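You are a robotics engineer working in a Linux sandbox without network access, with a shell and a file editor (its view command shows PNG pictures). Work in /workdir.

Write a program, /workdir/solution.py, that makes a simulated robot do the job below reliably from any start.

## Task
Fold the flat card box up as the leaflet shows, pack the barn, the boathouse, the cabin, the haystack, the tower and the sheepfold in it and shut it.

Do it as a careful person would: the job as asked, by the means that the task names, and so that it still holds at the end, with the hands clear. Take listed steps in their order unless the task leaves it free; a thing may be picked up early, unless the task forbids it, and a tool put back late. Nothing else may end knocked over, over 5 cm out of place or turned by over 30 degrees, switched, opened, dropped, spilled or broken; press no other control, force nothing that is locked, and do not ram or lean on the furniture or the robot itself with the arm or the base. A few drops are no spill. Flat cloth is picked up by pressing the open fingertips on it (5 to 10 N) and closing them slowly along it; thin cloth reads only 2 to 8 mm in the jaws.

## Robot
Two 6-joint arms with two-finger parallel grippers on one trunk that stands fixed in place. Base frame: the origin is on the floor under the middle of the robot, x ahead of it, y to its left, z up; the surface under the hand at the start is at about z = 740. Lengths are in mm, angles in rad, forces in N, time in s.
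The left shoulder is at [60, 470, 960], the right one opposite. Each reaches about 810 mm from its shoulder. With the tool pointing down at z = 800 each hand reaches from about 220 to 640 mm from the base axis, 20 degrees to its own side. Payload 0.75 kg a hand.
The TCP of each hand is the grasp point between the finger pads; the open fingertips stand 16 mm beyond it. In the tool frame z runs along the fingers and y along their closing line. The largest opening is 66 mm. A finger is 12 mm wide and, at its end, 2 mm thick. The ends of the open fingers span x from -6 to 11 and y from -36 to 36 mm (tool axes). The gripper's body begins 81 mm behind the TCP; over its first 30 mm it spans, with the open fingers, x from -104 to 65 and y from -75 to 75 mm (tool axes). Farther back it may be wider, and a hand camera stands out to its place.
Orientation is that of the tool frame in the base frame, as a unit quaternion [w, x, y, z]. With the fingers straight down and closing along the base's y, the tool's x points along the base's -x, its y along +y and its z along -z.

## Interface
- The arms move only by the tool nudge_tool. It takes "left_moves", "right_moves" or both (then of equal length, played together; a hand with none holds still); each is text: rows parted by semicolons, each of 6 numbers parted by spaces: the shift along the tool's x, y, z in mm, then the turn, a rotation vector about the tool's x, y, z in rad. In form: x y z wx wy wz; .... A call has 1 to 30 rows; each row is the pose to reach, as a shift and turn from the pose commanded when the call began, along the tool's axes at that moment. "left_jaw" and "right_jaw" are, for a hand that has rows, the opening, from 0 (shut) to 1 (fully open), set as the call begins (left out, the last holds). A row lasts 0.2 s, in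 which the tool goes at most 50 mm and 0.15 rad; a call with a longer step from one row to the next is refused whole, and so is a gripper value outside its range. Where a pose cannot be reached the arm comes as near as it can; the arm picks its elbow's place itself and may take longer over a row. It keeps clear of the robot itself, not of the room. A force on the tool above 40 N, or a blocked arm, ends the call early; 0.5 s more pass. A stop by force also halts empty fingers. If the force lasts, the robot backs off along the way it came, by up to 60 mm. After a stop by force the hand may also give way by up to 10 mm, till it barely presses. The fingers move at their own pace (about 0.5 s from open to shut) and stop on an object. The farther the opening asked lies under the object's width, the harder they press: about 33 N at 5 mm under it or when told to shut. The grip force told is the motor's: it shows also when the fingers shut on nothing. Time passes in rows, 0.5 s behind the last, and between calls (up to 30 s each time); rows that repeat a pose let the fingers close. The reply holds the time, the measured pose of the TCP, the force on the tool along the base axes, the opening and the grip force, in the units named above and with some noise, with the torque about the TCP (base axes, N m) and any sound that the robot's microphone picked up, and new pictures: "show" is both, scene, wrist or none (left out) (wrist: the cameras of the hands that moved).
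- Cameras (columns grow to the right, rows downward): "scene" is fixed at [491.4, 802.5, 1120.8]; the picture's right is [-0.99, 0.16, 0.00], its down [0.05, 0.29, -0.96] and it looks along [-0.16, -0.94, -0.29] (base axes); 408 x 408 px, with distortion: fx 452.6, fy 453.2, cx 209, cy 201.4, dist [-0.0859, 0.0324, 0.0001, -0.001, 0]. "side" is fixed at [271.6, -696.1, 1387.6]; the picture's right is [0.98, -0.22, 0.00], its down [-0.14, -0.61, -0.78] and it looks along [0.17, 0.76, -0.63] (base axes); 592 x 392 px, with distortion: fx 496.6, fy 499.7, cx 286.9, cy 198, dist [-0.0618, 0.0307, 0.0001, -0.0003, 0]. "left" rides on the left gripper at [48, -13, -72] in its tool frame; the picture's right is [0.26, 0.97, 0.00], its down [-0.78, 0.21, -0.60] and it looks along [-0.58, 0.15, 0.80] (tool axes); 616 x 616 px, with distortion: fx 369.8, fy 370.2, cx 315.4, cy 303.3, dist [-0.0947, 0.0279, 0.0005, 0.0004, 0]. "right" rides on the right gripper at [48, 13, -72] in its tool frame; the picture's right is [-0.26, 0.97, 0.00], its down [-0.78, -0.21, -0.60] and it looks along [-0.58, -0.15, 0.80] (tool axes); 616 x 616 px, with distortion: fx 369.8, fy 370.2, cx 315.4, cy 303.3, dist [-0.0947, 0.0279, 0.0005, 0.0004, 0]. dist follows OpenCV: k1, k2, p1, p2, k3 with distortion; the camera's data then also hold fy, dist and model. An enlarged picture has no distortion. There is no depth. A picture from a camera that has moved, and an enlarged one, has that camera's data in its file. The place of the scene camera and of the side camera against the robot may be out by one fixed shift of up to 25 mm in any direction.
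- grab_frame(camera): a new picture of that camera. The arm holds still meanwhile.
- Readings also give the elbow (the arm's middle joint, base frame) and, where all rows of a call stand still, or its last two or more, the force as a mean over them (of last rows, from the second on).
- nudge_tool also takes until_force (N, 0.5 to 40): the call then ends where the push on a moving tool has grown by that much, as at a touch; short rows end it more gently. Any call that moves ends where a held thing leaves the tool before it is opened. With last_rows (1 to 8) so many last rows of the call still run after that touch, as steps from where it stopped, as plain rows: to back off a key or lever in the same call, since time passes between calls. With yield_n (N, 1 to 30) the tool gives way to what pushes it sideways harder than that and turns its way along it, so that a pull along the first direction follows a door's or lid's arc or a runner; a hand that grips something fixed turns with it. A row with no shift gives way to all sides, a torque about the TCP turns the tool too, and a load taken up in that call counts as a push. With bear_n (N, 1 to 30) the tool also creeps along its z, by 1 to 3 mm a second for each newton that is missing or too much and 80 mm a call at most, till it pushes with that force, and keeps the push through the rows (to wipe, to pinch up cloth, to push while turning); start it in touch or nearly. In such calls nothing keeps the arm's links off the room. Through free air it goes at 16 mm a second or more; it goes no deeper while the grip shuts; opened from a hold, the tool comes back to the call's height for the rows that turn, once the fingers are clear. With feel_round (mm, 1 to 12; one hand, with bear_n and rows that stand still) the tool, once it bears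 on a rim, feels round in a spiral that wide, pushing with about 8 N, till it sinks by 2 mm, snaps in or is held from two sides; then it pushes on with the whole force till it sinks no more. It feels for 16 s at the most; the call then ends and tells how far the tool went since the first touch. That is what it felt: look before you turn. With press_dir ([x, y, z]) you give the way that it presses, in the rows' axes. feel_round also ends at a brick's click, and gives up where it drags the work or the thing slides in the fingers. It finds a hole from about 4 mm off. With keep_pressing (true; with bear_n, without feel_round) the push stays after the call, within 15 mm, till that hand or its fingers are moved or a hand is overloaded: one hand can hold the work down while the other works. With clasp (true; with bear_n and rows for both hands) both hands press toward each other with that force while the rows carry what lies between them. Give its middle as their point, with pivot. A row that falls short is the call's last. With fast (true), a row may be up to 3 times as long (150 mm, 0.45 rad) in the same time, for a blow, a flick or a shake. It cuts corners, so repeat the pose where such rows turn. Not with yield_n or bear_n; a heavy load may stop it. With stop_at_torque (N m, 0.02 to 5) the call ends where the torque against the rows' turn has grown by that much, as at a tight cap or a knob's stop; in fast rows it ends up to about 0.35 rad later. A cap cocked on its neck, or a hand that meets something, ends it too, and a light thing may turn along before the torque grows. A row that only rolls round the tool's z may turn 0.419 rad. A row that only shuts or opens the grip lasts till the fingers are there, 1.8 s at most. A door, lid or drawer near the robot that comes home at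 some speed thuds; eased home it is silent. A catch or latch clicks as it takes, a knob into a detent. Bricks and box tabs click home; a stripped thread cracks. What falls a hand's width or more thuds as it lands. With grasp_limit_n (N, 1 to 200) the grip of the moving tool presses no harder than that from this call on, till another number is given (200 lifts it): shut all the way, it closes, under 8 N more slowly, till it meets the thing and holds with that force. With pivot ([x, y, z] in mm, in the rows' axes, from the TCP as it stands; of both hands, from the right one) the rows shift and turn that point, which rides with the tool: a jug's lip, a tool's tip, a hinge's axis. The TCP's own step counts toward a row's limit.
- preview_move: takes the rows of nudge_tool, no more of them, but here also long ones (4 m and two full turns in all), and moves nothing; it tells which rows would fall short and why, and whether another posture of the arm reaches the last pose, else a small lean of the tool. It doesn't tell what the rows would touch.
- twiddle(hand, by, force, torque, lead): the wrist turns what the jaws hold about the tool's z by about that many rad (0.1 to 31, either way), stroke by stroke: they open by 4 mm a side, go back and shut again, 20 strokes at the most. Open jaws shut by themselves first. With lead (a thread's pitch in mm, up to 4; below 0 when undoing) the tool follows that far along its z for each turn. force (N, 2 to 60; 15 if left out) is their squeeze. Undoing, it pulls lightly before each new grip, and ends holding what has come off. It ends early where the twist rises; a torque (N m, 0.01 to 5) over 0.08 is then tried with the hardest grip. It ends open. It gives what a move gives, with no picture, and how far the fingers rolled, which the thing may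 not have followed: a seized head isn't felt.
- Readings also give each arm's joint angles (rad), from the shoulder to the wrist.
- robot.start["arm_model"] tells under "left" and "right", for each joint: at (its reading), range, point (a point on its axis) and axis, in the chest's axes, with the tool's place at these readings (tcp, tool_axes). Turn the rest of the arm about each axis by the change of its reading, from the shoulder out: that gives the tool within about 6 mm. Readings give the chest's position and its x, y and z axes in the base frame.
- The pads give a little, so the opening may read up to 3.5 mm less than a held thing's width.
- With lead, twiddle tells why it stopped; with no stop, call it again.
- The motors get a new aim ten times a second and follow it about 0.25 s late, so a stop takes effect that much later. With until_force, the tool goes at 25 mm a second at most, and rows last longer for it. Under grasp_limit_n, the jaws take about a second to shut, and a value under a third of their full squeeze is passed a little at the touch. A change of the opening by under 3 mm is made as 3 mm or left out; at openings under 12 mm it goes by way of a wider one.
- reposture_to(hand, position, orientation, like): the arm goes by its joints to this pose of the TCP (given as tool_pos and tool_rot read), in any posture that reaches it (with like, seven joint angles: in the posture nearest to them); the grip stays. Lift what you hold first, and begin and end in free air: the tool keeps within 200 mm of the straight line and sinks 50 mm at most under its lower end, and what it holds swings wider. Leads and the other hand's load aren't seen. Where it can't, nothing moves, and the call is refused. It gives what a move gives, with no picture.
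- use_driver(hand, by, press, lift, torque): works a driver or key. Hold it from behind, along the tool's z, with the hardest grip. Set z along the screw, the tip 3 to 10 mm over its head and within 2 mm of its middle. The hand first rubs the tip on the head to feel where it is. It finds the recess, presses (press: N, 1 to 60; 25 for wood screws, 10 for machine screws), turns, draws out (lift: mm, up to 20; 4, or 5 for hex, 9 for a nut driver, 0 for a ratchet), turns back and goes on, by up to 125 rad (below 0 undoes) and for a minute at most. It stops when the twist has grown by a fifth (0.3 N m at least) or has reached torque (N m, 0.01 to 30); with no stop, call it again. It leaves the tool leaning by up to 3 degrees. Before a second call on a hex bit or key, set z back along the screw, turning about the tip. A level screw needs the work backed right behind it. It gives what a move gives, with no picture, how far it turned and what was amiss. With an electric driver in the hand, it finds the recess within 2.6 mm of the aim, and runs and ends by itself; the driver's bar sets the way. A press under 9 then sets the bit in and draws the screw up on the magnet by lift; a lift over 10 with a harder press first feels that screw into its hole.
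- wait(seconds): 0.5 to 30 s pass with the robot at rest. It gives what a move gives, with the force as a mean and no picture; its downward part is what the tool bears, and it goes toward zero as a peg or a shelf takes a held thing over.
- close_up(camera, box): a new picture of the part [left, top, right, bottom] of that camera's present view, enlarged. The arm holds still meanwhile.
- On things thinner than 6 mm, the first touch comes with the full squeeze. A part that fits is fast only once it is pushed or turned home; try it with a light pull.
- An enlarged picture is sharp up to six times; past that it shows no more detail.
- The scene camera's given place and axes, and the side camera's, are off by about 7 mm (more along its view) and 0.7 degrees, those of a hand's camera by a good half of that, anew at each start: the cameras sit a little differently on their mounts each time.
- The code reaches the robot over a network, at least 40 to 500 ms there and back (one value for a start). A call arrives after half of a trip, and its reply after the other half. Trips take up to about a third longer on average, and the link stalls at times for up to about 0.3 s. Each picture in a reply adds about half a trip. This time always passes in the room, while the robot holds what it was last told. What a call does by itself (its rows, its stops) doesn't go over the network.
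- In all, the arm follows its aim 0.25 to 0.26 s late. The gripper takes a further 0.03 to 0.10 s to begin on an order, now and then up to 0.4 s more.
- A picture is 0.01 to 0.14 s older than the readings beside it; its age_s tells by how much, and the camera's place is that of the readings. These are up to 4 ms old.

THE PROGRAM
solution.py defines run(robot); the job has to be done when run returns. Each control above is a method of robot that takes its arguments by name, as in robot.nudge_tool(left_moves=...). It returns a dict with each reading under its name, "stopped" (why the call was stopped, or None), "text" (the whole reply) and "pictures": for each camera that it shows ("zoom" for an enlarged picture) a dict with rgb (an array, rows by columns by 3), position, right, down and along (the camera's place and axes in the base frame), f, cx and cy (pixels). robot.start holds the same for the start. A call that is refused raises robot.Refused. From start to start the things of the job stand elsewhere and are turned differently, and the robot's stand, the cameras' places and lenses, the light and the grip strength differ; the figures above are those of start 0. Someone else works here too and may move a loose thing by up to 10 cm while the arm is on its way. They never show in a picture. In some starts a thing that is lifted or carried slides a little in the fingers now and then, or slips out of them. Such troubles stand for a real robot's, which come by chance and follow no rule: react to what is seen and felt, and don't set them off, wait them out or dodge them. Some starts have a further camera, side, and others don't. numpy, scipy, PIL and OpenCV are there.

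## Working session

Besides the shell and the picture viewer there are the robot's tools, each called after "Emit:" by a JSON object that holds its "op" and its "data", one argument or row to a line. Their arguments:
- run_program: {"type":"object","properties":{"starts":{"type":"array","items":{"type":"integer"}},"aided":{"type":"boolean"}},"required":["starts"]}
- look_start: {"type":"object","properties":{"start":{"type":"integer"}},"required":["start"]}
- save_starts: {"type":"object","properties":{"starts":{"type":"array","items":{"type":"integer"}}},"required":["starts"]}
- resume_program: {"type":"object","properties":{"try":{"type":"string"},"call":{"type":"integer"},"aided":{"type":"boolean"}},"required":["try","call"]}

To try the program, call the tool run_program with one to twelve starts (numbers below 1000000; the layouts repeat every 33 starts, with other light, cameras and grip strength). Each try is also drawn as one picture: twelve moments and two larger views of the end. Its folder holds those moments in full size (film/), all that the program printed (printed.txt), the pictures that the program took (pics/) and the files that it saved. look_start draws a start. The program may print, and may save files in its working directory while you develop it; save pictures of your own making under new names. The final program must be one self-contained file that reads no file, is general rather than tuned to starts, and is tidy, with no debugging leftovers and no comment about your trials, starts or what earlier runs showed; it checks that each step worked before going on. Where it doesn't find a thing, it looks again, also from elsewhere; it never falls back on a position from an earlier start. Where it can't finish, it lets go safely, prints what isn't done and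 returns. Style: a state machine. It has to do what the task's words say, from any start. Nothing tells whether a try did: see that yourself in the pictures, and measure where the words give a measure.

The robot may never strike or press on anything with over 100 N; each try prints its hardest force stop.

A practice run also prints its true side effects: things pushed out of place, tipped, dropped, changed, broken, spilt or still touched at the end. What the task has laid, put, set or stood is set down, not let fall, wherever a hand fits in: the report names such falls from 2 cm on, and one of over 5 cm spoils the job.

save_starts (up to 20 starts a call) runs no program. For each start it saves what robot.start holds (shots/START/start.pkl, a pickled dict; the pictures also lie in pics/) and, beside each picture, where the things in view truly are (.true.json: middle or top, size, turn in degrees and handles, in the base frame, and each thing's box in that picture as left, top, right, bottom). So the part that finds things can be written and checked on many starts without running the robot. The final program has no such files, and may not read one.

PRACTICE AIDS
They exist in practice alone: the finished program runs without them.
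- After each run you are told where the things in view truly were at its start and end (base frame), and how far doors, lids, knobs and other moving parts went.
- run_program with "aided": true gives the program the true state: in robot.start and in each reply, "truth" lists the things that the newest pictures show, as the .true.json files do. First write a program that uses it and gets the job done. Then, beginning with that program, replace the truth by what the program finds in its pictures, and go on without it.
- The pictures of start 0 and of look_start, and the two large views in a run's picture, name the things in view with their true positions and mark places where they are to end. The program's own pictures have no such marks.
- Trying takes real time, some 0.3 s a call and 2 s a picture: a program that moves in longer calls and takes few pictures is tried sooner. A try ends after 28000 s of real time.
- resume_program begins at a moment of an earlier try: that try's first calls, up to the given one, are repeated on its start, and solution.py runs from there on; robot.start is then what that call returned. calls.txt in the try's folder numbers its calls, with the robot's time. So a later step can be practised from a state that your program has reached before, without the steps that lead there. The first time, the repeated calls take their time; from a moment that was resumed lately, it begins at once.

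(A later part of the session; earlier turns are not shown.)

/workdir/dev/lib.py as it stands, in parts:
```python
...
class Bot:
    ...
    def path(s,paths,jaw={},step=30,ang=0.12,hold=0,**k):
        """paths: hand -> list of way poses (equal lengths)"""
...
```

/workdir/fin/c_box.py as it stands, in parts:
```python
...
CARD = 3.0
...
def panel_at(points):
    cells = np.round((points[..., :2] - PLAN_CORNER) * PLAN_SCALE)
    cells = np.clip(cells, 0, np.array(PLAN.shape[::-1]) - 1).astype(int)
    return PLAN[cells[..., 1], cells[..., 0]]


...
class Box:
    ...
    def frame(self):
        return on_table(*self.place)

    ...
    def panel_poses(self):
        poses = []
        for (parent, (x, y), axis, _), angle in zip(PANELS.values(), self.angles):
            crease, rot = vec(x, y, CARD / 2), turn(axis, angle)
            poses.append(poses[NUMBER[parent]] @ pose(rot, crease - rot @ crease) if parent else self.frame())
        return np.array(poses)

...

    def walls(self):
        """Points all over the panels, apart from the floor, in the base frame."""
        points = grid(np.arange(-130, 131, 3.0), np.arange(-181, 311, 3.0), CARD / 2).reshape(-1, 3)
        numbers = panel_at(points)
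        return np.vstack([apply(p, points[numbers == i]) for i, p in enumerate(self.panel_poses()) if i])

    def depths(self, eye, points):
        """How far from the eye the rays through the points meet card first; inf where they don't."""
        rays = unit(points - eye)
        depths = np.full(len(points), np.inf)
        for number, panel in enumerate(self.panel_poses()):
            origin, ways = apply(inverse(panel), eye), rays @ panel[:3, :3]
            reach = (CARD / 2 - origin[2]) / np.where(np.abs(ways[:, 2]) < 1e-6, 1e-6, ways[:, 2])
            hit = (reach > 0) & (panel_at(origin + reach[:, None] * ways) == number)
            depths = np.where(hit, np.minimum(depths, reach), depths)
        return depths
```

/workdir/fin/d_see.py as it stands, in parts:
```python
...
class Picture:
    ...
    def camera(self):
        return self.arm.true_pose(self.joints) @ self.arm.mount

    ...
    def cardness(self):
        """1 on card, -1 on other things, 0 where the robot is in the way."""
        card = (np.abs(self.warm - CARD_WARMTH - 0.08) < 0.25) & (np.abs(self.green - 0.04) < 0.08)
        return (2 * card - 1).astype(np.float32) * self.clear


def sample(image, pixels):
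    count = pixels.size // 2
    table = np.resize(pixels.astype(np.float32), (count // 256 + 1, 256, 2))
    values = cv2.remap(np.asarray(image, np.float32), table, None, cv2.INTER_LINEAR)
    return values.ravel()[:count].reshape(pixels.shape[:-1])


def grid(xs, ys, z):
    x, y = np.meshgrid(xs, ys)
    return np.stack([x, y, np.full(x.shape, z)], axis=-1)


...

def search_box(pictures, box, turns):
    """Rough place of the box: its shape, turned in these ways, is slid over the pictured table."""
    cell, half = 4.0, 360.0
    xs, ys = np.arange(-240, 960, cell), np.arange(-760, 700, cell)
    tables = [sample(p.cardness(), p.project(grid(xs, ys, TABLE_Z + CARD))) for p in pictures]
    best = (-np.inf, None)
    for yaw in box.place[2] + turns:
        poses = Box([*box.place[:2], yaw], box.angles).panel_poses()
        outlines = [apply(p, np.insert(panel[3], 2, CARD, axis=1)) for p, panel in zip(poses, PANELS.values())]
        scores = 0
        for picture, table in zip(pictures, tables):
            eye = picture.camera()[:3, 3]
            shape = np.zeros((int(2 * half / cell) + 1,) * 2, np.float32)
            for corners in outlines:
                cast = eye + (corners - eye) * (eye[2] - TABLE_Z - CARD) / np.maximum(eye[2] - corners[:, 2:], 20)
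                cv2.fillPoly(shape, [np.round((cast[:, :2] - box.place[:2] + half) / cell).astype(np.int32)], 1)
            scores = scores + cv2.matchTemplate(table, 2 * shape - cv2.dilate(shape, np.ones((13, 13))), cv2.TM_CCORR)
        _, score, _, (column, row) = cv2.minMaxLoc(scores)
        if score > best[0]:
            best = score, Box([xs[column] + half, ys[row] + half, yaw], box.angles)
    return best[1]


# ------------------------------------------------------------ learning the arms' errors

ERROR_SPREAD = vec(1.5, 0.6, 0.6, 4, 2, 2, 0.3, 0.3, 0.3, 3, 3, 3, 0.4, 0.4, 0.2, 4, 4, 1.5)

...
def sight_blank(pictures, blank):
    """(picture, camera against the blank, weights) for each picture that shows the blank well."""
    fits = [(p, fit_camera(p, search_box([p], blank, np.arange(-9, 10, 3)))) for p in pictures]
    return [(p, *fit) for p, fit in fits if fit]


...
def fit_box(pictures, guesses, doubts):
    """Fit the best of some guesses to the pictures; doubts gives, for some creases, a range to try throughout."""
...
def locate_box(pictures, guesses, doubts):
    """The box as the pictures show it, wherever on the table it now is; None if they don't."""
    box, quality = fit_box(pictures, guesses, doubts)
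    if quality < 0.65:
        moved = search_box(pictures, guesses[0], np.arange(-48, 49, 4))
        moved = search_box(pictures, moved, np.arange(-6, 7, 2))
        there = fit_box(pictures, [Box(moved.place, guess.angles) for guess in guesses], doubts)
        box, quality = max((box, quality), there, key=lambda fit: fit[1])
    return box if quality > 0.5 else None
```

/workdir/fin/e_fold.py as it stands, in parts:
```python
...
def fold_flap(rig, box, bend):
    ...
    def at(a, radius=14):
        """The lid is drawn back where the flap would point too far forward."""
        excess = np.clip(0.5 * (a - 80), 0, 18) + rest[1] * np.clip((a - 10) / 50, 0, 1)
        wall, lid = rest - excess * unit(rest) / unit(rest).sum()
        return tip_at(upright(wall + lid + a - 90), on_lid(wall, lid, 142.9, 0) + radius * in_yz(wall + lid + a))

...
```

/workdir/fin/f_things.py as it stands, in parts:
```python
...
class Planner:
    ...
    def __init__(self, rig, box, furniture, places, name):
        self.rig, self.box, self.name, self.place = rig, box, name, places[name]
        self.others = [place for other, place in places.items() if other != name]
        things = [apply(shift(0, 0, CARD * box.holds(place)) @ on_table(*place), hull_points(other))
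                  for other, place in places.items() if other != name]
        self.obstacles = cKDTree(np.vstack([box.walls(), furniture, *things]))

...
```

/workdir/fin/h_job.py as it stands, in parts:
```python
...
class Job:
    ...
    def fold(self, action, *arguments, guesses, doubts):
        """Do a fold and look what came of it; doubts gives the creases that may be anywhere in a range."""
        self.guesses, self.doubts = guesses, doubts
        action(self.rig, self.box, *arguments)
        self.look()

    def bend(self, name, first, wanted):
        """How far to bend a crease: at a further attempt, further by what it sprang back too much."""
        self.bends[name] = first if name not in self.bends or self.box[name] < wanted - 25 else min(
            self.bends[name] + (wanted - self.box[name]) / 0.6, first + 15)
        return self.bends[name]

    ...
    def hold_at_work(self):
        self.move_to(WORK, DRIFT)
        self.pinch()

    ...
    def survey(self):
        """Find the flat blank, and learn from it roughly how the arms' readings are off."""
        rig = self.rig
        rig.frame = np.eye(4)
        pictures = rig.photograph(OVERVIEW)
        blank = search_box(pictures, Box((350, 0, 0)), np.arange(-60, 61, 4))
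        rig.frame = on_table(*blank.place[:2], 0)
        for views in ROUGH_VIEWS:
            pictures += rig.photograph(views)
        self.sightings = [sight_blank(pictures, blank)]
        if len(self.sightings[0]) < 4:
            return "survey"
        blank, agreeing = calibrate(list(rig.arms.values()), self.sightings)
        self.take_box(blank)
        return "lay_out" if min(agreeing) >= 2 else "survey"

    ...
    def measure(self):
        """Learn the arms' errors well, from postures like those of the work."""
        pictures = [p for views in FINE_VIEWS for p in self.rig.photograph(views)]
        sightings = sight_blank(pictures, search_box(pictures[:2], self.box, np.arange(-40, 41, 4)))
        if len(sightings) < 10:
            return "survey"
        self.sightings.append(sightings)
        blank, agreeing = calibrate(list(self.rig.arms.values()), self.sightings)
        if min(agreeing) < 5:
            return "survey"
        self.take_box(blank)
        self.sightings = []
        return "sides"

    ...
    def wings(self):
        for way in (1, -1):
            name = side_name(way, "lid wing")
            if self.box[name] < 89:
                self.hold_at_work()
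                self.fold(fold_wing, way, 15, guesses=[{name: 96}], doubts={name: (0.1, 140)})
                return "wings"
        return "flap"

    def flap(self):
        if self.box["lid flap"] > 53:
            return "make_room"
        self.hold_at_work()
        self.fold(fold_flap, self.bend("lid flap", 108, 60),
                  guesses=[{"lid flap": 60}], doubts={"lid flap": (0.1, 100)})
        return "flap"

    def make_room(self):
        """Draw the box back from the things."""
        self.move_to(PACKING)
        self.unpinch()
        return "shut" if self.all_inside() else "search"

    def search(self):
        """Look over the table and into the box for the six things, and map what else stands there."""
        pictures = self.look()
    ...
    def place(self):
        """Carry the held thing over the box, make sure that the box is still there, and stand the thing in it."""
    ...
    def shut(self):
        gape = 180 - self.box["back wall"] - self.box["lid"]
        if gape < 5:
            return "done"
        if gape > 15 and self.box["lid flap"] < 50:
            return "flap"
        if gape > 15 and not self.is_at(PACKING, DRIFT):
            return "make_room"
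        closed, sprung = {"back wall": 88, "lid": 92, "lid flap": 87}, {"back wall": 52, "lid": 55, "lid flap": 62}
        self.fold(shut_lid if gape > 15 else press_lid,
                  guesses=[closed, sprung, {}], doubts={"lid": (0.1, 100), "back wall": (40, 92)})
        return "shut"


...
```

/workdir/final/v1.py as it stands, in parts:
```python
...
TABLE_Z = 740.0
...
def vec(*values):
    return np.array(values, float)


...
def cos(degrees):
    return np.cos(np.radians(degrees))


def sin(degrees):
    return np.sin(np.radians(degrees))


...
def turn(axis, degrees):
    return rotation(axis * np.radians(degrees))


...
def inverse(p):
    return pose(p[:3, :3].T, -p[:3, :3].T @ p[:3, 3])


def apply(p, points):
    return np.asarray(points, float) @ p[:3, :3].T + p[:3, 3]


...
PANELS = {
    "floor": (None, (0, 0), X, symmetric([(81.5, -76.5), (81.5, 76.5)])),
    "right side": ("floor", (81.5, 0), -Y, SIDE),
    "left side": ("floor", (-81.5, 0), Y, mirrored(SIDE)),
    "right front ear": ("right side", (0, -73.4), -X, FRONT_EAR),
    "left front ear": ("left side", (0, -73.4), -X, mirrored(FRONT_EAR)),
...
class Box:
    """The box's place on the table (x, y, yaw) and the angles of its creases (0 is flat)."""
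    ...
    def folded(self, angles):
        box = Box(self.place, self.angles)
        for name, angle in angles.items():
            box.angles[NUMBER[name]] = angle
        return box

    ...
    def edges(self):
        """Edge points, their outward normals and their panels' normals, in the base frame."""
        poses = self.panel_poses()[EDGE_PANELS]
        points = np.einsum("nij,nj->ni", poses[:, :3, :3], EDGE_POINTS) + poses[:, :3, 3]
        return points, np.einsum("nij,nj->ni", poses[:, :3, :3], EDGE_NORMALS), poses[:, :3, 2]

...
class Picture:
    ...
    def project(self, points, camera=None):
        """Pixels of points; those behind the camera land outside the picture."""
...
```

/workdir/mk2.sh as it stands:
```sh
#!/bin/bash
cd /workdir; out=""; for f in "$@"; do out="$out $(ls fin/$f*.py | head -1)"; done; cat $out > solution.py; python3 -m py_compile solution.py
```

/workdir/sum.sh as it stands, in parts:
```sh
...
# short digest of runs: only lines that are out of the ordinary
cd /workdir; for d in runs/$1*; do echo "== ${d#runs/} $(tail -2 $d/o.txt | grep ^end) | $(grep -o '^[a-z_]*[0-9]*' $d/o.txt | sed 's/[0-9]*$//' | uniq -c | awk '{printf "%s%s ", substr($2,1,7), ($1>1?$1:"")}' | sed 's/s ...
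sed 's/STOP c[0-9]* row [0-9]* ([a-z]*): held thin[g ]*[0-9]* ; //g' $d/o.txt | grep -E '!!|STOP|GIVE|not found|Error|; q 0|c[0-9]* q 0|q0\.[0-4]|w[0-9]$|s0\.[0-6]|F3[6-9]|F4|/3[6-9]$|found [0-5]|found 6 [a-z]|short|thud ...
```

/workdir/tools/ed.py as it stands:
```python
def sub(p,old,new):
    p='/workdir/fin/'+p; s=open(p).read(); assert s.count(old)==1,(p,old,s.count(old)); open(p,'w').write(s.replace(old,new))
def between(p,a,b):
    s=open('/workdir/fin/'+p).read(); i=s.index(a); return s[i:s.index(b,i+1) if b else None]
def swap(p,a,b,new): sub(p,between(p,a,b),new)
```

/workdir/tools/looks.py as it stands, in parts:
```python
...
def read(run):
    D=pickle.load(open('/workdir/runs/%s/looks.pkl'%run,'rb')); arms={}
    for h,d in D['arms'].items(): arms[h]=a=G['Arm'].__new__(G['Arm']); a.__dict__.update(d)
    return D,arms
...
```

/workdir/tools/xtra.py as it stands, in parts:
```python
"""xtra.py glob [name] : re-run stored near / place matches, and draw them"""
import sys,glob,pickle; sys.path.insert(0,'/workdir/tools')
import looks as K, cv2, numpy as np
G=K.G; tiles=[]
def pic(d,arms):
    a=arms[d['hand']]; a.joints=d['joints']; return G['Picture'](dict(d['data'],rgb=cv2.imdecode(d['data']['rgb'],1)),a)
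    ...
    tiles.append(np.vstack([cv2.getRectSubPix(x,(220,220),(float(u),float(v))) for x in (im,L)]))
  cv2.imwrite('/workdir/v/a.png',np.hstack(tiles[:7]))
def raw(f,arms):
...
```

```bash
cd /workdir; for s in 105 24 26 32; do echo "== $s"; sed -n '/^flap1/,$p' runs/076_start$s/o.txt | sed 's/STOP c[0-9]* row [0-9]* ([a-z]*): held thin[g ]*[0-9]* ; //g' | awk '/^pick/{printf "%s ",$0;next}{print}' | cut -c1-230; echo; done
```

```text
== 105
flap1 c270 box [386 -77   1]  F 60=
make_room1 c282 box [342 -67  -1]
search1 c291 found 6 ; box [342 -67  -1]
pick1 c303 grasp tower r c0 t0 o40 [ 486 -268] ; q0.53 [-2 -3 -6] z11 ; w23 place1 c310 STOP c311 row 5 (right): held thin 1990
search2 c314 found 6 tow[-1  0 78] ; found 6 tow[-2  0 84] ; box [342 -68  -1]
pick2 c332 grasp boathouse l c1 t0 o38 [517 163] ; q0.85 [ 3 -1  0] z12 ; w21 place2 c339 s0.86 ; q0.68 [ 0  1 -1] z15
pick3 c351 grasp haystack r c1 t-16 o44 [551 -87] ; q0.80 [ 1 -1  5] z12 ; w27 place3 c358 s0.82 ; q0.81 [ 1  0 -9] z15
pick4 c370 grasp cabin l c4 t-16 o36 [523  54] ; q0.80 [ 3 -1  1] z11 ; w19 place4 c377 s0.87 ; q0.68 [ 0  0 -7] z14
pick5 c389 grasp barn l c3 t-24 o40 [556  69] ; q0.80 [ 3 -2 -2] z12 ; w23 place5 c396 s0.79 ; q0.82 [0 1 3] z15
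pick6 c408 grasp sheepfold r c6 t-32 o40 [581 -32] ; q0.53 [ 0 -1  1] z8 ; w23 place6 c415 s0.88 ; q0.71 [1 0 0] z11
pick7 c427 grasp tower r c0 t0 o40 [ 480 -250] ; q0.53 [ 0 -1 84] z15 ; w21 place7 c434 s0.92 ; q0.40 [ 2 -2 30] z18
shut1 c446 box [344 -69   0]  RBE 83 LBE 85 BW 88= lid 94= F 90/85
end done c468 t1045 cpu 78

== 24
flap1 c273 box [385 -67  -3]  F 59=
make_room1 c285 box [340 -72   1]  RFE 78/90
search1 c294 found 6 ; box [338 -72   1]
pick1 c306 grasp tower r c0 t0 o40 [ 519 -208] ; q0.49 [ 0 -1  0] z11 ; w23 place1 c313 s0.89 ; q0.56 [  0   1 -15] z14
pick2 c325 grasp barn r c1 t16 o40 [544 -85] ; q0.88 [ 0  0 -1] z12 ; w23 place2 c332 s0.85 ; q0.78 [ 1  1 -2] z15
pick3 c344 grasp sheepfold r c2 t16 o40 [ 575 -135] ; q0.55 [ 0  0 -2] z8 ; w23 place3 c351 s0.90 ; q0.71 [ 1  1 -3] z11
pick4 c364 grasp haystack l c2 t-16 o44 [524  65] ; q0.81 [  2   1 -74] z12 ; w27 place4 c371 s0.92 ; q0.77 [  0   2 -44] z15
pick5 c383 grasp boathouse l c4 t-16 o50 [559 102] ; q0.74 [2 0 1] z12 ; w33 place5 c390 s0.91 ; q0.72 [1 1 3] z15
pick6 c402 grasp cabin r c6 t-24 o44 [584 -70] ; q0.75 [ 2  1 -1] z11 ; w27 place6 c409 s0.85 ; q0.79 [1 0 0] z14
shut1 c421 box [339 -77   1]  RFE 84 WT 96/93 BW 33 lid 48/29 F 54/60
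shut2 c438 SHORT PRESS 2 ; box [339 -80   1] [-0.6  1.6  0.6] LS 94 RBE 83 BW 89/87 lid 89= F 87/89
end done c459 t1075 cpu 47

== 26
flap1 c272 box [384 -48  -1]  F 59=
make_room1 c284 box [344 -51   0]
search1 c293 found 6 ; box [343 -51   0]
pick1 c305 grasp cabin r c0 t0 o36 [ 511 -175] ; q0.87 [0 1 1] z11 ; w19 place1 c312 s0.90 ; q0.66 [ 0  1 -5] z14
pick2 c324 grasp haystack l c1 t0 o44 [516 192] ; q0.86 [  2  -1 -67] z12 ; w26 place2 c331 s0.85 ; q0.78 [ 0  0 50] z15
pick3 c343 grasp tower l c2 t-16 o40 [566 128] ; q0.72 [ 1 -1  1] z11 ; w23 place3 c350 s0.88 ; STOP c353 row 3 (left): held thing 2186
search2 c359 found 6 tow[ 0  0 11] ; found 6 ; box [343 -52   0]  IW 89
pick4 c377 grasp boathouse r c4 t24 o38 [ 570 -101] ; q0.87 [ 0 -1  0] z12 ; w21 place4 c384 s0.89 ; q0.70 [0 2 0] z15
pick5 c397 grasp barn l c5 t-24 o54 [550  63] ; q0.77 [2 0 1] z12 ; w37 place5 c404 s0.92 ; q0.82 [0 0 0] z15
pick6 c416 grasp sheepfold r c8 t-32 o50 [557 -31] ; q0.63 [ 0  0 -2] z8 ; w34 place6 c423 s0.88 ; q0.71 [2 1 1] z11
shut1 c435 not found ; not found ; !! shut: the box is not to be seen 2020 1735 1729 ; box [343 -49   0] [-0.2 24.9  0.2] lid 1/26
recover1 c454 q 0.52 n 608 3.7s ; box [342 -44  -1] [-0.8 30.3 -0.2] RFE 90 LFE 90= BW 54 lid 56/26
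shut2 c458 SHORT PRESS 2 ; not found ; not found ; !! shut: the box is not to be seen 2020 1735 1729 ; box [342 -44  -1] [ -3.8 114.3  -0.2] lid 56/25 F 63/82
recover2 c481 not found ; not found ; !! recover: the box is not to be seen 1823 1729 ; box [342 -44  -1] [ -3.8 114.3  -0.2] lid 56/25 F 63/82
recover3 c487 not found ; not found ; !! recover: the box is not to be seen 1823 1729 ; box [342 -44  -1] [ -3.8 114.3  -0.2] lid 56/25 F 63/82
recover4 c493 not found ; not found ; !! recover: the box is not to be seen 1823 1729 ; box [342 -44  -1] [ -3.8 114.3  -0.2] lid 56/25 F 63/82
recover5 c499 not found ; not found ; !! recover: the box is not to be seen 1823 1729 ; box [342 -44  -1] [ -3.8 114.3  -0.2] lid 56/25 F 63/82
recover6 c505 not found ; not found ; !! recover: the box is not to be seen 1823 1729 ; box [342 -44  -1] [ -3.8 114.3  -0.2] lid 56/25 F 63/82
recover7 c511 not found ; not found ; !! recover: the box is not to be seen 1823 1729 ; box [342 -44  -1] [ -3.8 114.3  -0.2] lid 56/25 F 63/82
recover8 c517 not found ; not found ; !! recover: the box is not to be seen 1823 1729 ; box [342 -44  -1] [ -3.8 114.3  -0.2] lid 56/25 F 63/82
recover9 c523 not found ; not found ; !! recover: the box is not to be seen 1823 1729 ; box [342 -44  -1] [ -3.8 114.3  -0.2] lid 56/25 F 63/82
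recover10 c529 not found ; not found ; !! recover: the box is not to be seen 1823 1729 ; box [342 -44  -1] [ -3.8 114.3  -0.2] lid 56/25 F 63/82 ; GIVE UP recover
end recover c535 t1297 cpu 205

== 32
flap1 c258 box [382 -71  -1]  F 58=
make_room1 c270 box [341 -71   0]
search1 c279 found 6 ; box [340 -71   0]
pick1 c291 grasp cabin r c0 t0 o36 [ 519 -202] ; q0.86 [-1  1  2] z11 ; w19 place1 c298 s0.94 ; q0.74 [ 0  2 -2] z14
pick2 c310 grasp tower r c0 t0 o40 [ 539 -256] ; q0.60 [-1  0 -2] z11 ; w23 place2 c317 s0.84 ; q0.57 [  0   1 -12] z14
pick3 c329 grasp sheepfold r c0 t-8 o40 [ 563 -139] ; q0.54 [-2 -1  2] z8 ; w23 place3 c336 s0.83 ; q0.64 [ 0  0 -3] z11
pick4 c348 grasp haystack l c2 t-8 o44 [558 127] ; q0.80 [ 3  0 59] z12 ; w27 place4 c355 s0.88 ; q0.80 [ 0  2 59] z15
pick5 c367 grasp boathouse l c1 t0 o38 [517 129] ; q0.87 [ 2  0 -3] z12 ; w21 place5 c374 s0.88 ; q0.69 [1 1 0] z15
pick6 c386 grasp barn l c3 t-24 o40 [530  22] ; q0.83 [ 2  0 -2] z12 ; w23 place6 c393 s0.80 ; q0.79 [ 0  1 -4] z15
shut1 c405 q 0.69 n 813 1.6s ; box [340 -87  -1]  LFE 95/90 WT 93= IW 88= BW 46 lid 31= LW 89/94
shut2 c422 SHORT PRESS 1 ; box [340 -89  -1]  LFE 101/90 RBE 85 BW 87 lid 82= F 93=
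shut3 c443 box [338 -90  -1] [-1.6  0.6  0.1] LFE 100/90 LBE 85 lid 93/95 LW 83 F 96/85
end done c451 t1081 cpu 48
```

```bash
cd /workdir; grep -h -o "q 0\.[0-9]*" runs/0{68,69,70,71,72,73}*/o.txt runs/076*/o.txt | sort | uniq -c | awk '{printf "%s:%s ",$3,$1}'; echo; sed -n 1,20p tools/looks.py | cut -c1-220; cat > /tmp/e5.py <<'EOF'
import sys; sys.path.insert(0,'/workdir/tools')
from ed import *
swap('d_see.py', "    box, quality = fit_box(pictures, guesses, doubts)\n    if quality < 0.65:", None, '''    box, quality = fit_box(pictures, guesses, doubts)
    for shape in guesses[:4]:
        if quality > 0.7:
            break
        moved = search_box(pictures, shape, np.arange(-48, 49, 4))
        moved = search_box(pictures, moved, np.arange(-6, 7, 2))
        there = fit_box(pictures, [Box(moved.place, guess.angles) for guess in guesses], doubts)
        box, quality = max((box, quality), there, key=lambda fit: fit[1])
    return box if quality > 0.55 else None
''')
sub('e_fold.py', "np.clip((a - 10) / 50, 0, 1)", "np.clip((a - angle) / 50, 0, 1)")
swap('h_job.py', '''        if self.box["lid flap"] > 53:''', '''        return "flap"''', '''        angle = self.box["lid flap"]
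        if 53 < angle < 75:
            return "make_room"
        self.hold_at_work()
        self.fold(fold_flap, self.bend("lid flap", 108, 60) if angle < 60 else 30,
                  guesses=[{"lid flap": 60}], doubts={"lid flap": (0.1, 100)})
''')
sub('h_job.py', '''if gape > 15 and self.box["lid flap"] < 50:''', '''if gape > 15 and not 50 < self.box["lid flap"] < 78:''')
swap('h_job.py', '''        closed, sprung = {''', '''        return "shut"


#''', '''        outcomes = [{"back wall": wall, "lid": lid, "lid flap": flap}
                    for wall, lid, flap in ((88, 92, 87), (40, 28, 62), (52, 55, 62))]
        self.fold(shut_lid if gape > 15 else press_lid, guesses=outcomes + [{}],
                  doubts={"lid": (0.1, 100), "back wall": (25, 92), "lid flap": (30, 110)})
''')
EOF
python3 /tmp/e5.py; cat > /tmp/t.py <<'EOF'
import sys,time; sys.path.insert(0,'/workdir/tools')
from xtra import *
for run in ('076_start26','076_start24','076_start32','076_start105','073_start79','073_start69','071_start58','071_start44'):
    D,arms=K.read(run); L=[l for l in D['looks'] if l['state'] in('shut','recover') and l['pics']][:6]; b0=G['Box'](*L[0]['expected'][-1])
    for l in L:
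        P=[pic(d,arms) for d in l['pics']]; t=time.process_time(); b0=G['Box'](*l['expected'][-1]) if run!='076_start26' else b0
        gs=[b0.folded({"back wall":w,"lid":a,"lid flap":f}) for w,a,f in ((88,92,87),(40,28,62),(52,55,62))]+[b0]
        b=G['locate_box'](P,gs,{"lid":(0.1,100),"back wall":(25,92),"lid flap":(30,110)}); T=l['truth']
        s=b and G['support'](P,b)
        print(run[9:],l['state'],len(P),b and ((b.place-[*T['flat card box']['centre'][:2],T['flat card box']['yaw']]).round(),['%.0f/%.0f'%(b[n],T.get(n,{}).get('now',-1)) for n in('back wall','lid','lid flap')],'%.2f'%(s[0]/(s[1]+30))),'%.0fs'%(time.process_time()-t),flush=True)
EOF
python3 /tmp/t.py
```

```text
0.52:1 0.57:1 0.69:1 0.75:1 
"""replay the looks of runs offline"""
import sys,pickle,glob; sys.path.insert(0,'/workdir/tools')
from off import *
import cv2
G=load('a_','b_','c_','d_','f_'); Box=G['Box']; PANELS=G['PANELS']
SHORT=dict(zip(PANELS,'floor RS LS RFE LFE RBE LBE FW WT IW BW lid RW LW F'.split()))
def read(run):
    D=pickle.load(open('/workdir/runs/%s/looks.pkl'%run,'rb')); arms={}
    for h,d in D['arms'].items(): arms[h]=a=G['Arm'].__new__(G['Arm']); a.__dict__.update(d)
    return D,arms
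def pic(p,arms):
    a=arms[p['hand']]; a.joints=p['joints']; return G['Picture'](dict(p['data'],rgb=cv2.imdecode(p['data']['rgb'],1)),a)
def pics(L,arms): return [pic(p,arms) for p in L['pics']]
def text(b,T):
    out=[]
    for n,a in zip(PANELS,b.angles):
        t=T.get(n,{}).get('now')
        if t is not None and abs(t-a)>2.5: out.append('%s %.0f/%.0f'%(SHORT[n],a,t))
    return ' '.join(out)
def draw(p,b,r=3):
26 shut 2 None 11s
26 shut 4 (array([ 0.,  0., -0.]), ['47/-1', '27/26', '58/61'], '0.88') 18s
26 recover 2 (array([-0.,  0., -1.]), ['46/-1', '28/26', '57/61'], '0.88') 7s
26 shut 2 (array([-1., -0., -0.]), ['49/-1', '8/25', '90/82'], '0.79') 11s
26 shut 4 (array([ 0., -1., -0.]), ['36/-1', '25/25', '82/82'], '0.88') 27s
26 recover 2 None 11s
24 shut 2 (array([ 3., -3., -0.]), ['34/-1', '45/29', '62/60'], '0.87') 2s
24 shut 2 (array([ 3., -2.,  0.]), ['89/87', '89/90', '98/89'], '0.82') 2s
32 shut 2 (array([ 4., -2., -1.]), ['32/-1', '50/29', '72/60'], '0.80') 2s
32 shut 2 (array([ 5., -1., -1.]), ['87/-1', '82/83', '96/92'], '0.83') 2s
32 shut 2 (array([ 3., -2., -1.]), ['88/88', '93/95', '96/85'], '0.85') 2s
105 shut 2 (array([-2., -2., -1.]), ['88/88', '94/95', '96/85'], '0.84') 2s
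79 shut 2 (array([ 4., -1.,  1.]), ['88/88', '92/93', '96/86'], '0.83') 2s
69 shut 2 (array([ 3., -2., -0.]), ['88/88', '92/93', '102/87'], '0.81') 2s
58 shut 2 (array([-4., -1., -0.]), ['88/87', '91/93', '97/87'], '0.81') 2s
44 shut 2 (array([-2.,  4.,  1.]), ['88/88', '91/93', '97/87'], '0.82') 2s
```

```bash
cd /workdir; sed -i 's/(40, 28, 62), (52, 55, 62)/(46, 29, 62), (52, 55, 62)/' fin/h_job.py; sed -i 's/(40,28,62)/(46,29,62)/; s/,.073_start79.*071_start44.)/)/' /tmp/t.py; python3 /tmp/t.py; cat > fin/g1.py <<'EOF'
RESUME = ('076_start26', 'recover2')
def HOOK(job):
    job.guesses = [{"back wall": w, "lid": l, "lid flap": f} for w, l, f in ((88, 92, 87), (46, 29, 62), (52, 55, 62))] + [{}]
    job.doubts = {"lid": (0.1, 100), "back wall": (25, 92), "lid flap": (30, 110)}
EOF
./mk2.sh a_ b_ c_ d_ e_ f_ h_ z_ g1
```

```text
26 shut 2 None 10s
26 shut 4 (array([ 0.,  0., -0.]), ['46/-1', '27/26', '58/61'], '0.87') 22s
26 recover 2 None 10s
26 shut 2 (array([-1., -0., -0.]), ['36/-1', '26/25', '81/82'], '0.86') 6s
26 shut 4 (array([ 0., -1., -0.]), ['36/-1', '25/25', '82/82'], '0.88') 25s
26 recover 2 (array([ -1., -12.,  -0.]), ['48/-1', '5/25', '81/82'], '0.56') 10s
24 shut 2 (array([ 3., -3., -0.]), ['48/-1', '28/29', '57/60'], '0.89') 2s
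24 shut 2 (array([ 3., -2.,  0.]), ['89/87', '89/90', '98/89'], '0.82') 2s
32 shut 2 (array([ 4., -2., -1.]), ['46/-1', '33/29', '57/60'], '0.82') 2s
32 shut 2 (array([ 5., -1., -1.]), ['87/-1', '82/83', '96/92'], '0.83') 2s
32 shut 2 (array([ 3., -2., -1.]), ['88/88', '93/95', '96/85'], '0.85') 2s
105 shut 2 (array([-2., -2., -1.]), ['88/88', '94/95', '96/85'], '0.84') 2s
```

Emit:
{"op": "resume_program", "data": {
  "try": "076_start26",
  "call": 481,
  "aided": true
}}

```text
start 26: the program ran to its end; ended at 1587 s after 60 calls; force stops 1, the hardest at 40 N; side effects: none; picture: runs/077_start26/film.png
truly, at the start (base frame, mm): flat card box middle [336.0, 44.0, 741.0], turned 3.0 degrees; barn middle [550.0, 62.0, 752.0], turned -115.0 degrees; flat card box inside top [336.0, 46.0, 743.0], turned 3.0 degrees; boathouse middle [575.0, -102.0, 752.0], turned 168.0 degrees; cabin middle [510.0, -174.0, 751.0], turned 125.0 degrees; haystack middle [509.0, 195.0, 752.0], turned 69.0 degrees; tower middle [564.0, 128.0, 751.0], turned -169.0 degrees; sheepfold middle [559.0, -30.0, 748.0], turned -80.0 degrees; flat card box lid middle [325.0, 241.0, 741.0], turned to 0.0 degrees (shut 90.0, open 0.0); flat card box inner wall middle [345.0, -112.0, 741.0], turned to 0.0 degrees (shut 90.0, open 0.0); flat card box wall top middle [344.0, -85.0, 741.0], turned to -0.0 degrees (shut 90.0, open 0.0); flat card box right lid wing middle [420.0, 250.0, 741.0], turned to 0.0 degrees (shut 90.0, open 0.0); flat card box back wall middle [330.0, 146.0, 741.0], turned to -0.0 degrees (shut 90.0, open 0.0); flat card box front wall middle [342.0, -57.0, 741.0], turned to -0.0 degrees (shut 90.0, open 0.0); flat card box right back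 ear middle [436.0, 151.0, 741.0], turned to 0.0 degrees (shut 90.0, open 0.0); flat card box lid flap middle [319.0, 333.0, 741.0], turned to 0.0 degrees (shut 90.0, open 0.0)
truly, at the end (base frame, mm): flat card box middle [345.0, -158.0, 741.0], turned 0.0 degrees; barn middle [345.0, -118.0, 755.0], turned -114.0 degrees; flat card box inside top [345.0, -157.0, 743.0], turned 0.0 degrees; boathouse middle [303.0, -170.0, 755.0], turned 47.0 degrees; cabin middle [388.0, -172.0, 754.0], turned 155.0 degrees; haystack middle [299.0, -120.0, 755.0], turned 130.0 degrees; tower middle [396.0, -127.0, 754.0], turned -166.0 degrees; sheepfold middle [347.0, -174.0, 751.0], turned -127.0 degrees; flat card box lid flap middle [344.0, 10.0, 908.0], turned to 82.2 degrees (shut 90.0, open 0.0); flat card box left lid wing middle [269.0, -23.0, 845.0], turned to 96.0 degrees (shut 90.0, open 0.0); flat card box lid middle [344.0, -8.0, 833.0], turned to 24.8 degrees (shut 90.0, open 0.0); flat card box left side middle [263.0, -159.0, 766.0], turned to 90.3 degrees (shut 90.0, open 0.0); flat card box left back ear middle [290.0, -87.0, 766.0], turned to 92.5 degrees (shut 90.0, open 0.0); flat card box wall top middle [345.0, -232.0, 790.0], turned to 94.1 degrees (shut 90.0, open 0.0); flat card box left front ear middle [293.0, -232.0, 766.0], turned to 89.6 degrees (shut 90.0, open 0.0); flat card box inner wall middle [345.0, -228.0, 766.0], turned to 85.0 degrees (shut 90.0, open 0.0)
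truly, parts that move: flat card box lid turns from 90 (shut) to 0 (open) degrees: 0 at the start, -4.9 to 56.2 on the way, 24.8 at the end; flat card box inner wall turns from 90 (shut) to 0 (open) degrees: 0 at the start, 0 to 109.6 on the way, 85 at the end; flat card box wall top turns from 90 (shut) to 0 (open) degrees: -0 at the start, -0 to 98.4 on the way, 94.1 at the end; flat card box right lid wing turns from 90 (shut) to 0 (open) degrees: 0 at the start, 0 to 160.4 on the way, 91.4 at the end; flat card box back wall turns from 90 (shut) to 0 (open) degrees: -0 at the start, -0.9 to 90.5 on the way, 36.4 at the end; flat card box front wall turns from 90 (shut) to 0 (open) degrees: -0 at the start, -0.3 to 90.8 on the way, 89.4 at the end; flat card box right back ear turns from 90 (shut) to 0 (open) degrees: 0 at the start, -46.5 to 152.9 on the way, 89.4 at the end; flat card box lid flap turns from 90 (shut) to 0 (open) degrees: 0 at the start, -12.9 to 153.6 on the way, 82.2 at the end
```

```bash
cd /workdir; cut -c1-200 runs/077_start26/o.txt | head -5; cat > /tmp/t.py <<'EOF'
import sys,time; sys.path.insert(0,'/workdir/tools')
from xtra import *
D,arms=K.read('077_start26'); l=D['looks'][1]; P=[pic(d,arms) for d in l['pics']]; T=l['truth']['flat card box']
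gs=[G['Box'](*e) for e in l['expected']]; print(l['doubts'],len(gs))
for g in gs:
    m=G['search_box'](P,g,np.arange(-48,49,4)); m2=G['search_box'](P,m,np.arange(-6,7,2)); print(g.angles[-5:],m.place,m2.place,end=' ')
    b,q=G['fit_box'](P,[G['Box'](m2.place,x.angles) for x in gs],l['doubts']); print(b.place,b.angles[-5:],'%.2f'%q)
tb=G['Box']([*T['centre'][:2],T['yaw']],gs[0].angles).folded({'back wall':36,'lid':25,'lid flap':82}); b,q=G['fit_box'](P,[tb],{}); print(b.place,q)
ims=[]
for p in P:
    im=p.data['rgb'][...,::-1].copy()
    for u,v in p.project(b.edges()[0]).astype(int): cv2.circle(im,(int(u),int(v)),1,(0,255,0),-1)
    ims.append(cv2.resize(im,None,fx=0.45,fy=0.45,interpolation=cv2.INTER_AREA))
cv2.imwrite('/workdir/v/a.png',np.hstack(ims))
EOF
python3 /tmp/t.py
```

```text
 ; resume 076_start26 recover2 0.4
recover1 c481 not found ; not found ; !! recover: the box is not to be seen 1825 1731 ; box [342 -44  -1] [ -3.8 114.3  -0.2] RS 90 LS 91= RFE 90 LFE 90= RBE 90 LBE 93= FW 94 WT 96/94 IW 88/85 BW 54 l
recover2 c487 not found ; not found ; !! recover: the box is not to be seen 1825 1731 ; box [342 -44  -1] [ -3.8 114.3  -0.2] lid 56/25 F 63/82
recover3 c493 not found ; not found ; !! recover: the box is not to be seen 1825 1731 ; box [342 -44  -1] [ -3.8 114.3  -0.2] lid 56/25 F 63/82
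recover4 c499 not found ; not found ; !! recover: the box is not to be seen 1825 1731 ; box [342 -44  -1] [ -3.8 114.3  -0.2] lid 56/25 F 63/82
{'lid': (0.1, 100), 'back wall': (25, 92), 'lid flap': (30, 110)} 5
[88.   92.   91.7  95.45 87.  ] [352.   -72.    -8.58] [352.   -72.    -8.58] [346.81 -71.35  -1.69] [36.66 93.97 91.7  95.01 92.37] 0.36
[46.   29.   91.7  95.45 62.  ] [ 348.   -192.      7.42] [348.   -72.     1.42] [346.2  -76.45  -0.92] [55.45 48.65 93.42 94.57 41.35] 0.35
[52.   55.   91.7  95.45 62.  ] [352.   -80.    -4.58] [352.   -36.    -6.58] [349.95 -27.83  -4.22] [71.17 83.18 95.25 90.7  58.04] 0.29
[53.54 55.98 91.7  95.45 63.11] [352.   -76.    -4.58] [352.   -36.    -6.58] [349.95 -27.83  -4.22] [71.17 83.18 95.25 90.7  58.04] 0.29
[53.54 55.98 91.7  95.45 63.11] [352.   -76.    -4.58] [352.   -36.    -6.58] [349.95 -27.83  -4.22] [71.17 83.18 95.25 90.7  58.04] 0.29
[ 345.35 -158.79   -0.14] 0.8790319341424637
```

View /workdir/v/a.png

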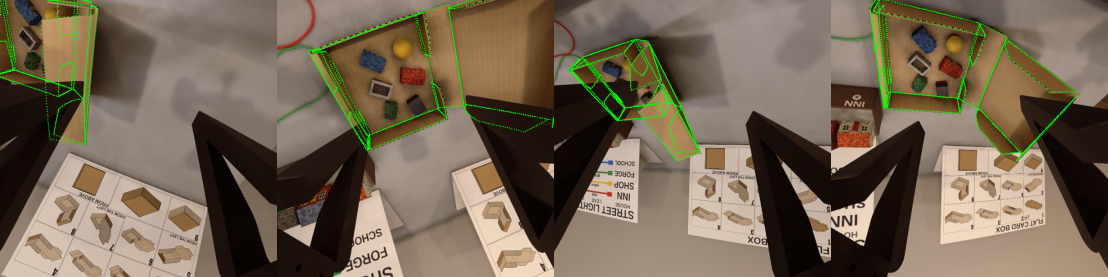

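```bash
cd /workdir; rm -rf fin_bak11; cp -r fin fin_bak11; cat > /tmp/e6.py <<'EOF'
import sys; sys.path.insert(0,'/workdir/tools')
from ed import *
swap('c_box.py', "    def walls(self):", "    def depths(", '''    def surface(self):
        """Points all over the panels, in the base frame."""
        points = grid(np.arange(-130, 131, 2.8), np.arange(-181, 311, 2.8), CARD / 2).reshape(-1, 3)
        numbers = panel_at(points)
        return np.vstack([apply(p, points[numbers == i]) for i, p in enumerate(self.panel_poses())])

''')
sub('f_things.py', "        self.obstacles = cKDTree(np.vstack([box.walls(), furniture, *things]))", "        card = box.surface()\n        self.obstacles = cKDTree(np.vstack([card[card[:, 2] > TABLE_Z + CARD], furniture, *things]))")
swap('d_see.py', "def search_box(", "        _, score, _, (column, row)", '''def search_box(pictures, box, turns):
    """Rough place of the box: its shape, turned in these ways, is slid over the table, each layer at its height.

    The flat blank hides no table, so it is also asked to have bare table round it.
    """
    cell, half, layer = 4.0, 360.0, 12.0
    xs, ys = np.arange(-240, 960, cell), np.arange(-760, 700, cell)
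    points = apply(inverse(box.frame()), box.surface())
    heights = CARD + layer * np.round((points[:, 2] - CARD) / layer)
    cards = [(p, p.cardness()) for p in pictures]
    planes = {z: sum(sample(card, p.project(grid(xs, ys, TABLE_Z + z))) for p, card in cards) for z in set(heights)}
    best = (-np.inf, None)
    for yaw in box.place[2] + turns:
        cells = np.round((points @ turn(Z, yaw).T + half) / cell).astype(int)
        scores = 0
        for z, plane in planes.items():
            shape = np.zeros((int(2 * half / cell) + 1,) * 2, np.float32)
            shape[cells[heights == z, 1], cells[heights == z, 0]] = 1
            if len(planes) == 1:
                shape = 2 * shape - cv2.dilate(shape, np.ones((13, 13)))
            scores = scores + cv2.matchTemplate(plane, shape, cv2.TM_CCORR)
''')
sub('d_see.py', '''        moved = search_box(pictures, shape, np.arange(-48, 49, 4))
        moved = search_box(pictures, moved, np.arange(-6, 7, 2))
''', '''        moved = search_box(pictures, shape, np.arange(-48, 49, 3))
''')
EOF
python3 /tmp/e6.py; cat > /tmp/t2.py <<'EOF'
import sys,time; sys.path.insert(0,'/workdir/tools')
from xtra import *
O={}; exec(''.join(open(glob.glob('/workdir/fin_bak11/%s*.py'%p)[0]).read() for p in('a_','b_','c_','d_')),O)
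D,arms=K.read('077_start26'); l=D['looks'][1]; P=[pic(d,arms) for d in l['pics']]
for n in (2,4):
    t=time.process_time(); b=G['locate_box'](P[:n],[G['Box'](*e) for e in l['expected']],l['doubts']); print(b and (b.place,b.angles[-5:]),time.process_time()-t)
r=np.random.default_rng(1)
for run in ('076_start105','076_start24','071_start58'):
    D,arms=K.read(run); out=[]
    for l in D['looks']:
        if not l['pics'] or not l['box']: continue
        P=[pic(d,arms) for d in l['pics']]; a=r.uniform(0,6.3); d=np.array([100*np.cos(a),100*np.sin(a),r.uniform(-25,25)]); g=G['Box'](l['expected'][0][0]+d,l['expected'][0][1])
        t=time.process_time(); new=G['search_box'](P,g,np.arange(-48,49,3)); t=time.process_time()-t
        old=O['search_box'](P,O['search_box'](P,O['Box'](g.place,g.angles),np.arange(-48,49,4)),np.arange(-6,7,2))
        e=[b.place-l['box'][0] for b in(old,new)]; out.append('%s %.0f/%.0f>%.0f/%.0f'%(l['state'][:4],np.hypot(*e[0][:2]),abs(e[0][2]),np.hypot(*e[1][:2]),abs(e[1][2])))
    print(run,' | '.join(out),'%.1fs'%t,flush=True)
EOF
timeout 570 python3 /tmp/t2.py
```

```text
None 14.779464187
None 29.631298715
076_start105 side 2/1>2/0 | side 1/1>1/0 | side 1/1>1/0 | side 2/0>2/1 | fron 0/1>0/1 | fron 3/0>3/1 | fron 3/0>3/1 | fron 2/1>3/0 | roll 4/1>4/1 | back 3/0>10/3 | back 3/1>5/2 | back 23/6>62/0 | wing 40/0>61/5 | wing 37/7>60/6 | flap 61/1>49/7 | make 43/4>48/3 | shut 1/1>4/1 0.5s
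076_start24 side 1/1>1/0 | side 1/1>1/1 | side 1/0>4/1 | side 2/0>2/0 | fron 1/1>1/1 | fron 2/1>5/1 | fron 1/1>1/1 | fron 3/1>2/0 | roll 3/1>1/0 | back 3/1>2/0 | back 3/1>11/3 | back 13/0>59/0 | wing 42/2>66/2 | wing 17/5>60/4 | flap 35/1>60/1 | make 40/0>56/3 | shut 194/21>65/2 | shut 5/1>7/1 0.4s
071_start58 side 2/1>2/0 | side 2/0>3/1 | side 2/1>2/1 | side 2/1>2/2 | side 0/1>4/1 | fron 2/1>2/1 | fron 1/1>4/0 | fron 2/0>2/1 | fron 1/1>5/1 | roll 1/1>1/0 | back 1/0>1/1 | back 1/1>5/1 | back 17/0>57/2 | wing 1/1>61/0 | wing 11/3>60/0 | flap 59/2>51/2 | shut 5/1>5/2 0.4s
```

```bash
cd /workdir; cp fin_bak11/{c_box,d_see,f_things}.py fin/; cat > /tmp/e7.py <<'EOF'
import sys; sys.path.insert(0,'/workdir/tools')
from ed import *
swap('d_see.py', "def search_box(", "\n\n# ------------------------------------------------------------ learning", '''def search_box(pictures, guesses, turns, reach):
    """Rough place of the box: the shape of each guess, turned in these ways, is slid so far over the pictured table."""
    cell, half = 4, 360
    steps = np.arange(-half - reach, half + reach + 1, cell)
    cards = [p.cardness() for p in pictures]
    best = (-np.inf, None)
    for guess in guesses:
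        middle = guess.place[:2]
        ground = grid(middle[0] + steps, middle[1] + steps, TABLE_Z + CARD)
        tables = [(sample(card, p.project(ground)), p.camera()[:3, 3]) for p, card in zip(pictures, cards)]
        for yaw in guess.place[2] + turns:
            poses = Box([*middle, yaw], guess.angles).panel_poses()
            outlines = [apply(p, np.insert(panel[3], 2, CARD, axis=1)) for p, panel in zip(poses, PANELS.values())]
            scores = 0
            for table, eye in tables:
                shape = np.zeros((2 * half // cell + 1,) * 2, np.float32)
                for corners in outlines:
                    cast = eye + (corners - eye) * (eye[2] - TABLE_Z - CARD) / np.maximum(eye[2] - corners[:, 2:], 20)
                    cv2.fillPoly(shape, [np.round((cast[:, :2] - middle + half) / cell).astype(np.int32)], 1)
                scores += cv2.matchTemplate(table, 2 * shape - cv2.dilate(shape, np.ones((13, 13))), cv2.TM_CCORR)
            _, score, _, spot = cv2.minMaxLoc(scores)
            if score > best[0]:
                best = score, Box([*middle + cell * vec(*spot) - reach, yaw], guess.angles)
    return best[1]
''')
sub('d_see.py', "search_box([p], blank, np.arange(-9, 10, 3))", "search_box([p], [blank], np.arange(-9, 10, 3), 200)")
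sub('h_job.py', "search_box(pictures, Box((350, 0, 0)), np.arange(-60, 61, 4))", "search_box(pictures, [Box((350, 0, 0))], np.arange(-60, 61, 4), 360)")
sub('h_job.py', "search_box(pictures[:2], self.box, np.arange(-40, 41, 4))", "search_box(pictures[:2], [self.box], np.arange(-40, 41, 4), 360)")
swap('d_see.py', '''    """The box as the pictures show it''', "        there = fit_box(", '''    """The box as the pictures show it, wherever on the table it now is; None if they don't.

    What stands up looks different from place to place, so the search for a moved box goes patch by patch.
    """
    box, quality = fit_box(pictures, guesses, doubts)
    patches = grid(*[np.arange(-128, 129, 64)] * 2, 0).reshape(-1, 3)
    for shape in guesses[:4]:
        if quality > 0.7:
            break
        moved = search_box(pictures, [Box(shape.place + p, shape.angles) for p in patches], np.arange(-48, 49, 8), 32)
        for _ in range(2):
            moved = search_box(pictures, [moved], np.arange(-6, 7, 2), 12)
''')
EOF
python3 /tmp/e7.py; sed -i "s/new=G\['search_box'\](P,g,np.arange(-48,49,3))/new=far(P,g)/; s/^r=np.random/def far(P,g):\n    m=G['search_box'](P,[G['Box'](g.place+p,g.angles) for p in G['grid'](*[np.arange(-128,129,64)]*2,0).reshape(-1,3)],np.arange(-48,49,8),32)\n    for _ in 1,2: m=G['search_box'](P,[m],np.arange(-6,7,2),12)\n    return m\nr=np.random/; s/%s %.0f\/%.0f>%.0f\/%.0f'%(l\['state'\]\[:4\],np.hypot(\*e\[0\]\[:2\]),abs(e\[0\]\[2\]),/%s %.0f\/%.0f'%(l['state'][:4],/" /tmp/t2.py; timeout 570 python3 /tmp/t2.py
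```

```text
None 14.290823584
None 33.115124059
076_start105 side 2/1 | side 2/1 | side 1/1 | side 1/0 | fron 1/1 | fron 3/0 | fron 3/0 | fron 2/1 | roll 3/1 | back 1/0 | back 2/1 | back 1/0 | wing 44/2 | wing 42/1 | flap 6/1 | make 4/0 | shut 6/3 1.1s
076_start24 side 2/1 | side 2/1 | side 3/0 | side 2/0 | fron 0/1 | fron 3/1 | fron 0/1 | fron 2/1 | roll 1/1 | back 3/1 | back 4/1 | back 3/0 | wing 46/0 | wing 28/5 | flap 5/1 | make 4/2 | shut 192/21 | shut 4/1 1.2s
071_start58 side 0/1 | side 2/0 | side 2/1 | side 2/1 | side 2/1 | fron 3/1 | fron 2/1 | fron 2/0 | fron 2/1 | roll 1/1 | back 3/0 | back 0/1 | back 2/0 | wing 46/1 | wing 4/1 | flap 14/0 | shut 2/3 1.2s
```

```bash
cd /workdir; cat > /tmp/t3.py <<'EOF'
import sys,time; sys.path.insert(0,'/workdir/tools')
from xtra import *
def far(P,g):
    m=G['search_box'](P,[G['Box'](g.place+p,g.angles) for p in G['grid'](*[np.arange(-128,129,64)]*2,0).reshape(-1,3)],np.arange(-48,49,8),32); a=m.place
    for _ in 1,2: m=G['search_box'](P,[m],np.arange(-6,7,2),12)
    return a,m.place
for run,i in (('077_start26',1),('076_start26',-0)):
  D,arms=K.read(run); l=D['looks'][i] if i else [l for l in D['looks'] if l['state']=='shut'][1]; P=[pic(d,arms) for d in l['pics']]; g=G['Box'](*l['expected'][-1]); print(l['truth']['flat card box']['centre'])
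  for w,a,f in ((46,29,62),(36,25,82),(41,27,70),(41,1,60)):
    print(w,a,*[x.round() for n in(2,4) for x in far(P[:n],g.folded({'back wall':w,'lid':a,'lid flap':f}))])
EOF
python3 /tmp/t3.py
```

```text
[345.0, -158.0, 741.0]
46 29 [ 346. -140.   -1.] [ 342. -120.    5.] [ 346. -136.   -1.] [ 346. -112.   -5.]
36 25 [ 346. -144.   -1.] [ 346. -136.   -1.] [ 346. -140.   -1.] [ 346. -164.   -1.]
41 27 [ 338. -140.   -9.] [ 346. -140.    1.] [ 346. -140.   -1.] [ 346. -136.   -3.]
41 1 [ 330. -180.   -9.] [ 334. -180.   -9.] [ 302. -172.  -25.] [ 318. -184.  -15.]
[342.0, -74.0, 741.0]
46 29 [343. -81.  -8.] [343. -69.  -2.] [343. -81.  -0.] [343. -73.  -2.]
36 25 [343. -85.  -8.] [323. -77. -20.] [ 343. -101.   -0.] [ 343. -105.   -4.]
41 27 [315. -81. -24.] [327. -73. -20.] [347. -81.   8.] [343. -85.  -2.]
41 1 [311. -85. -24.] [315. -85. -26.] [ 299. -109.  -24.] [ 307. -117.  -18.]
```

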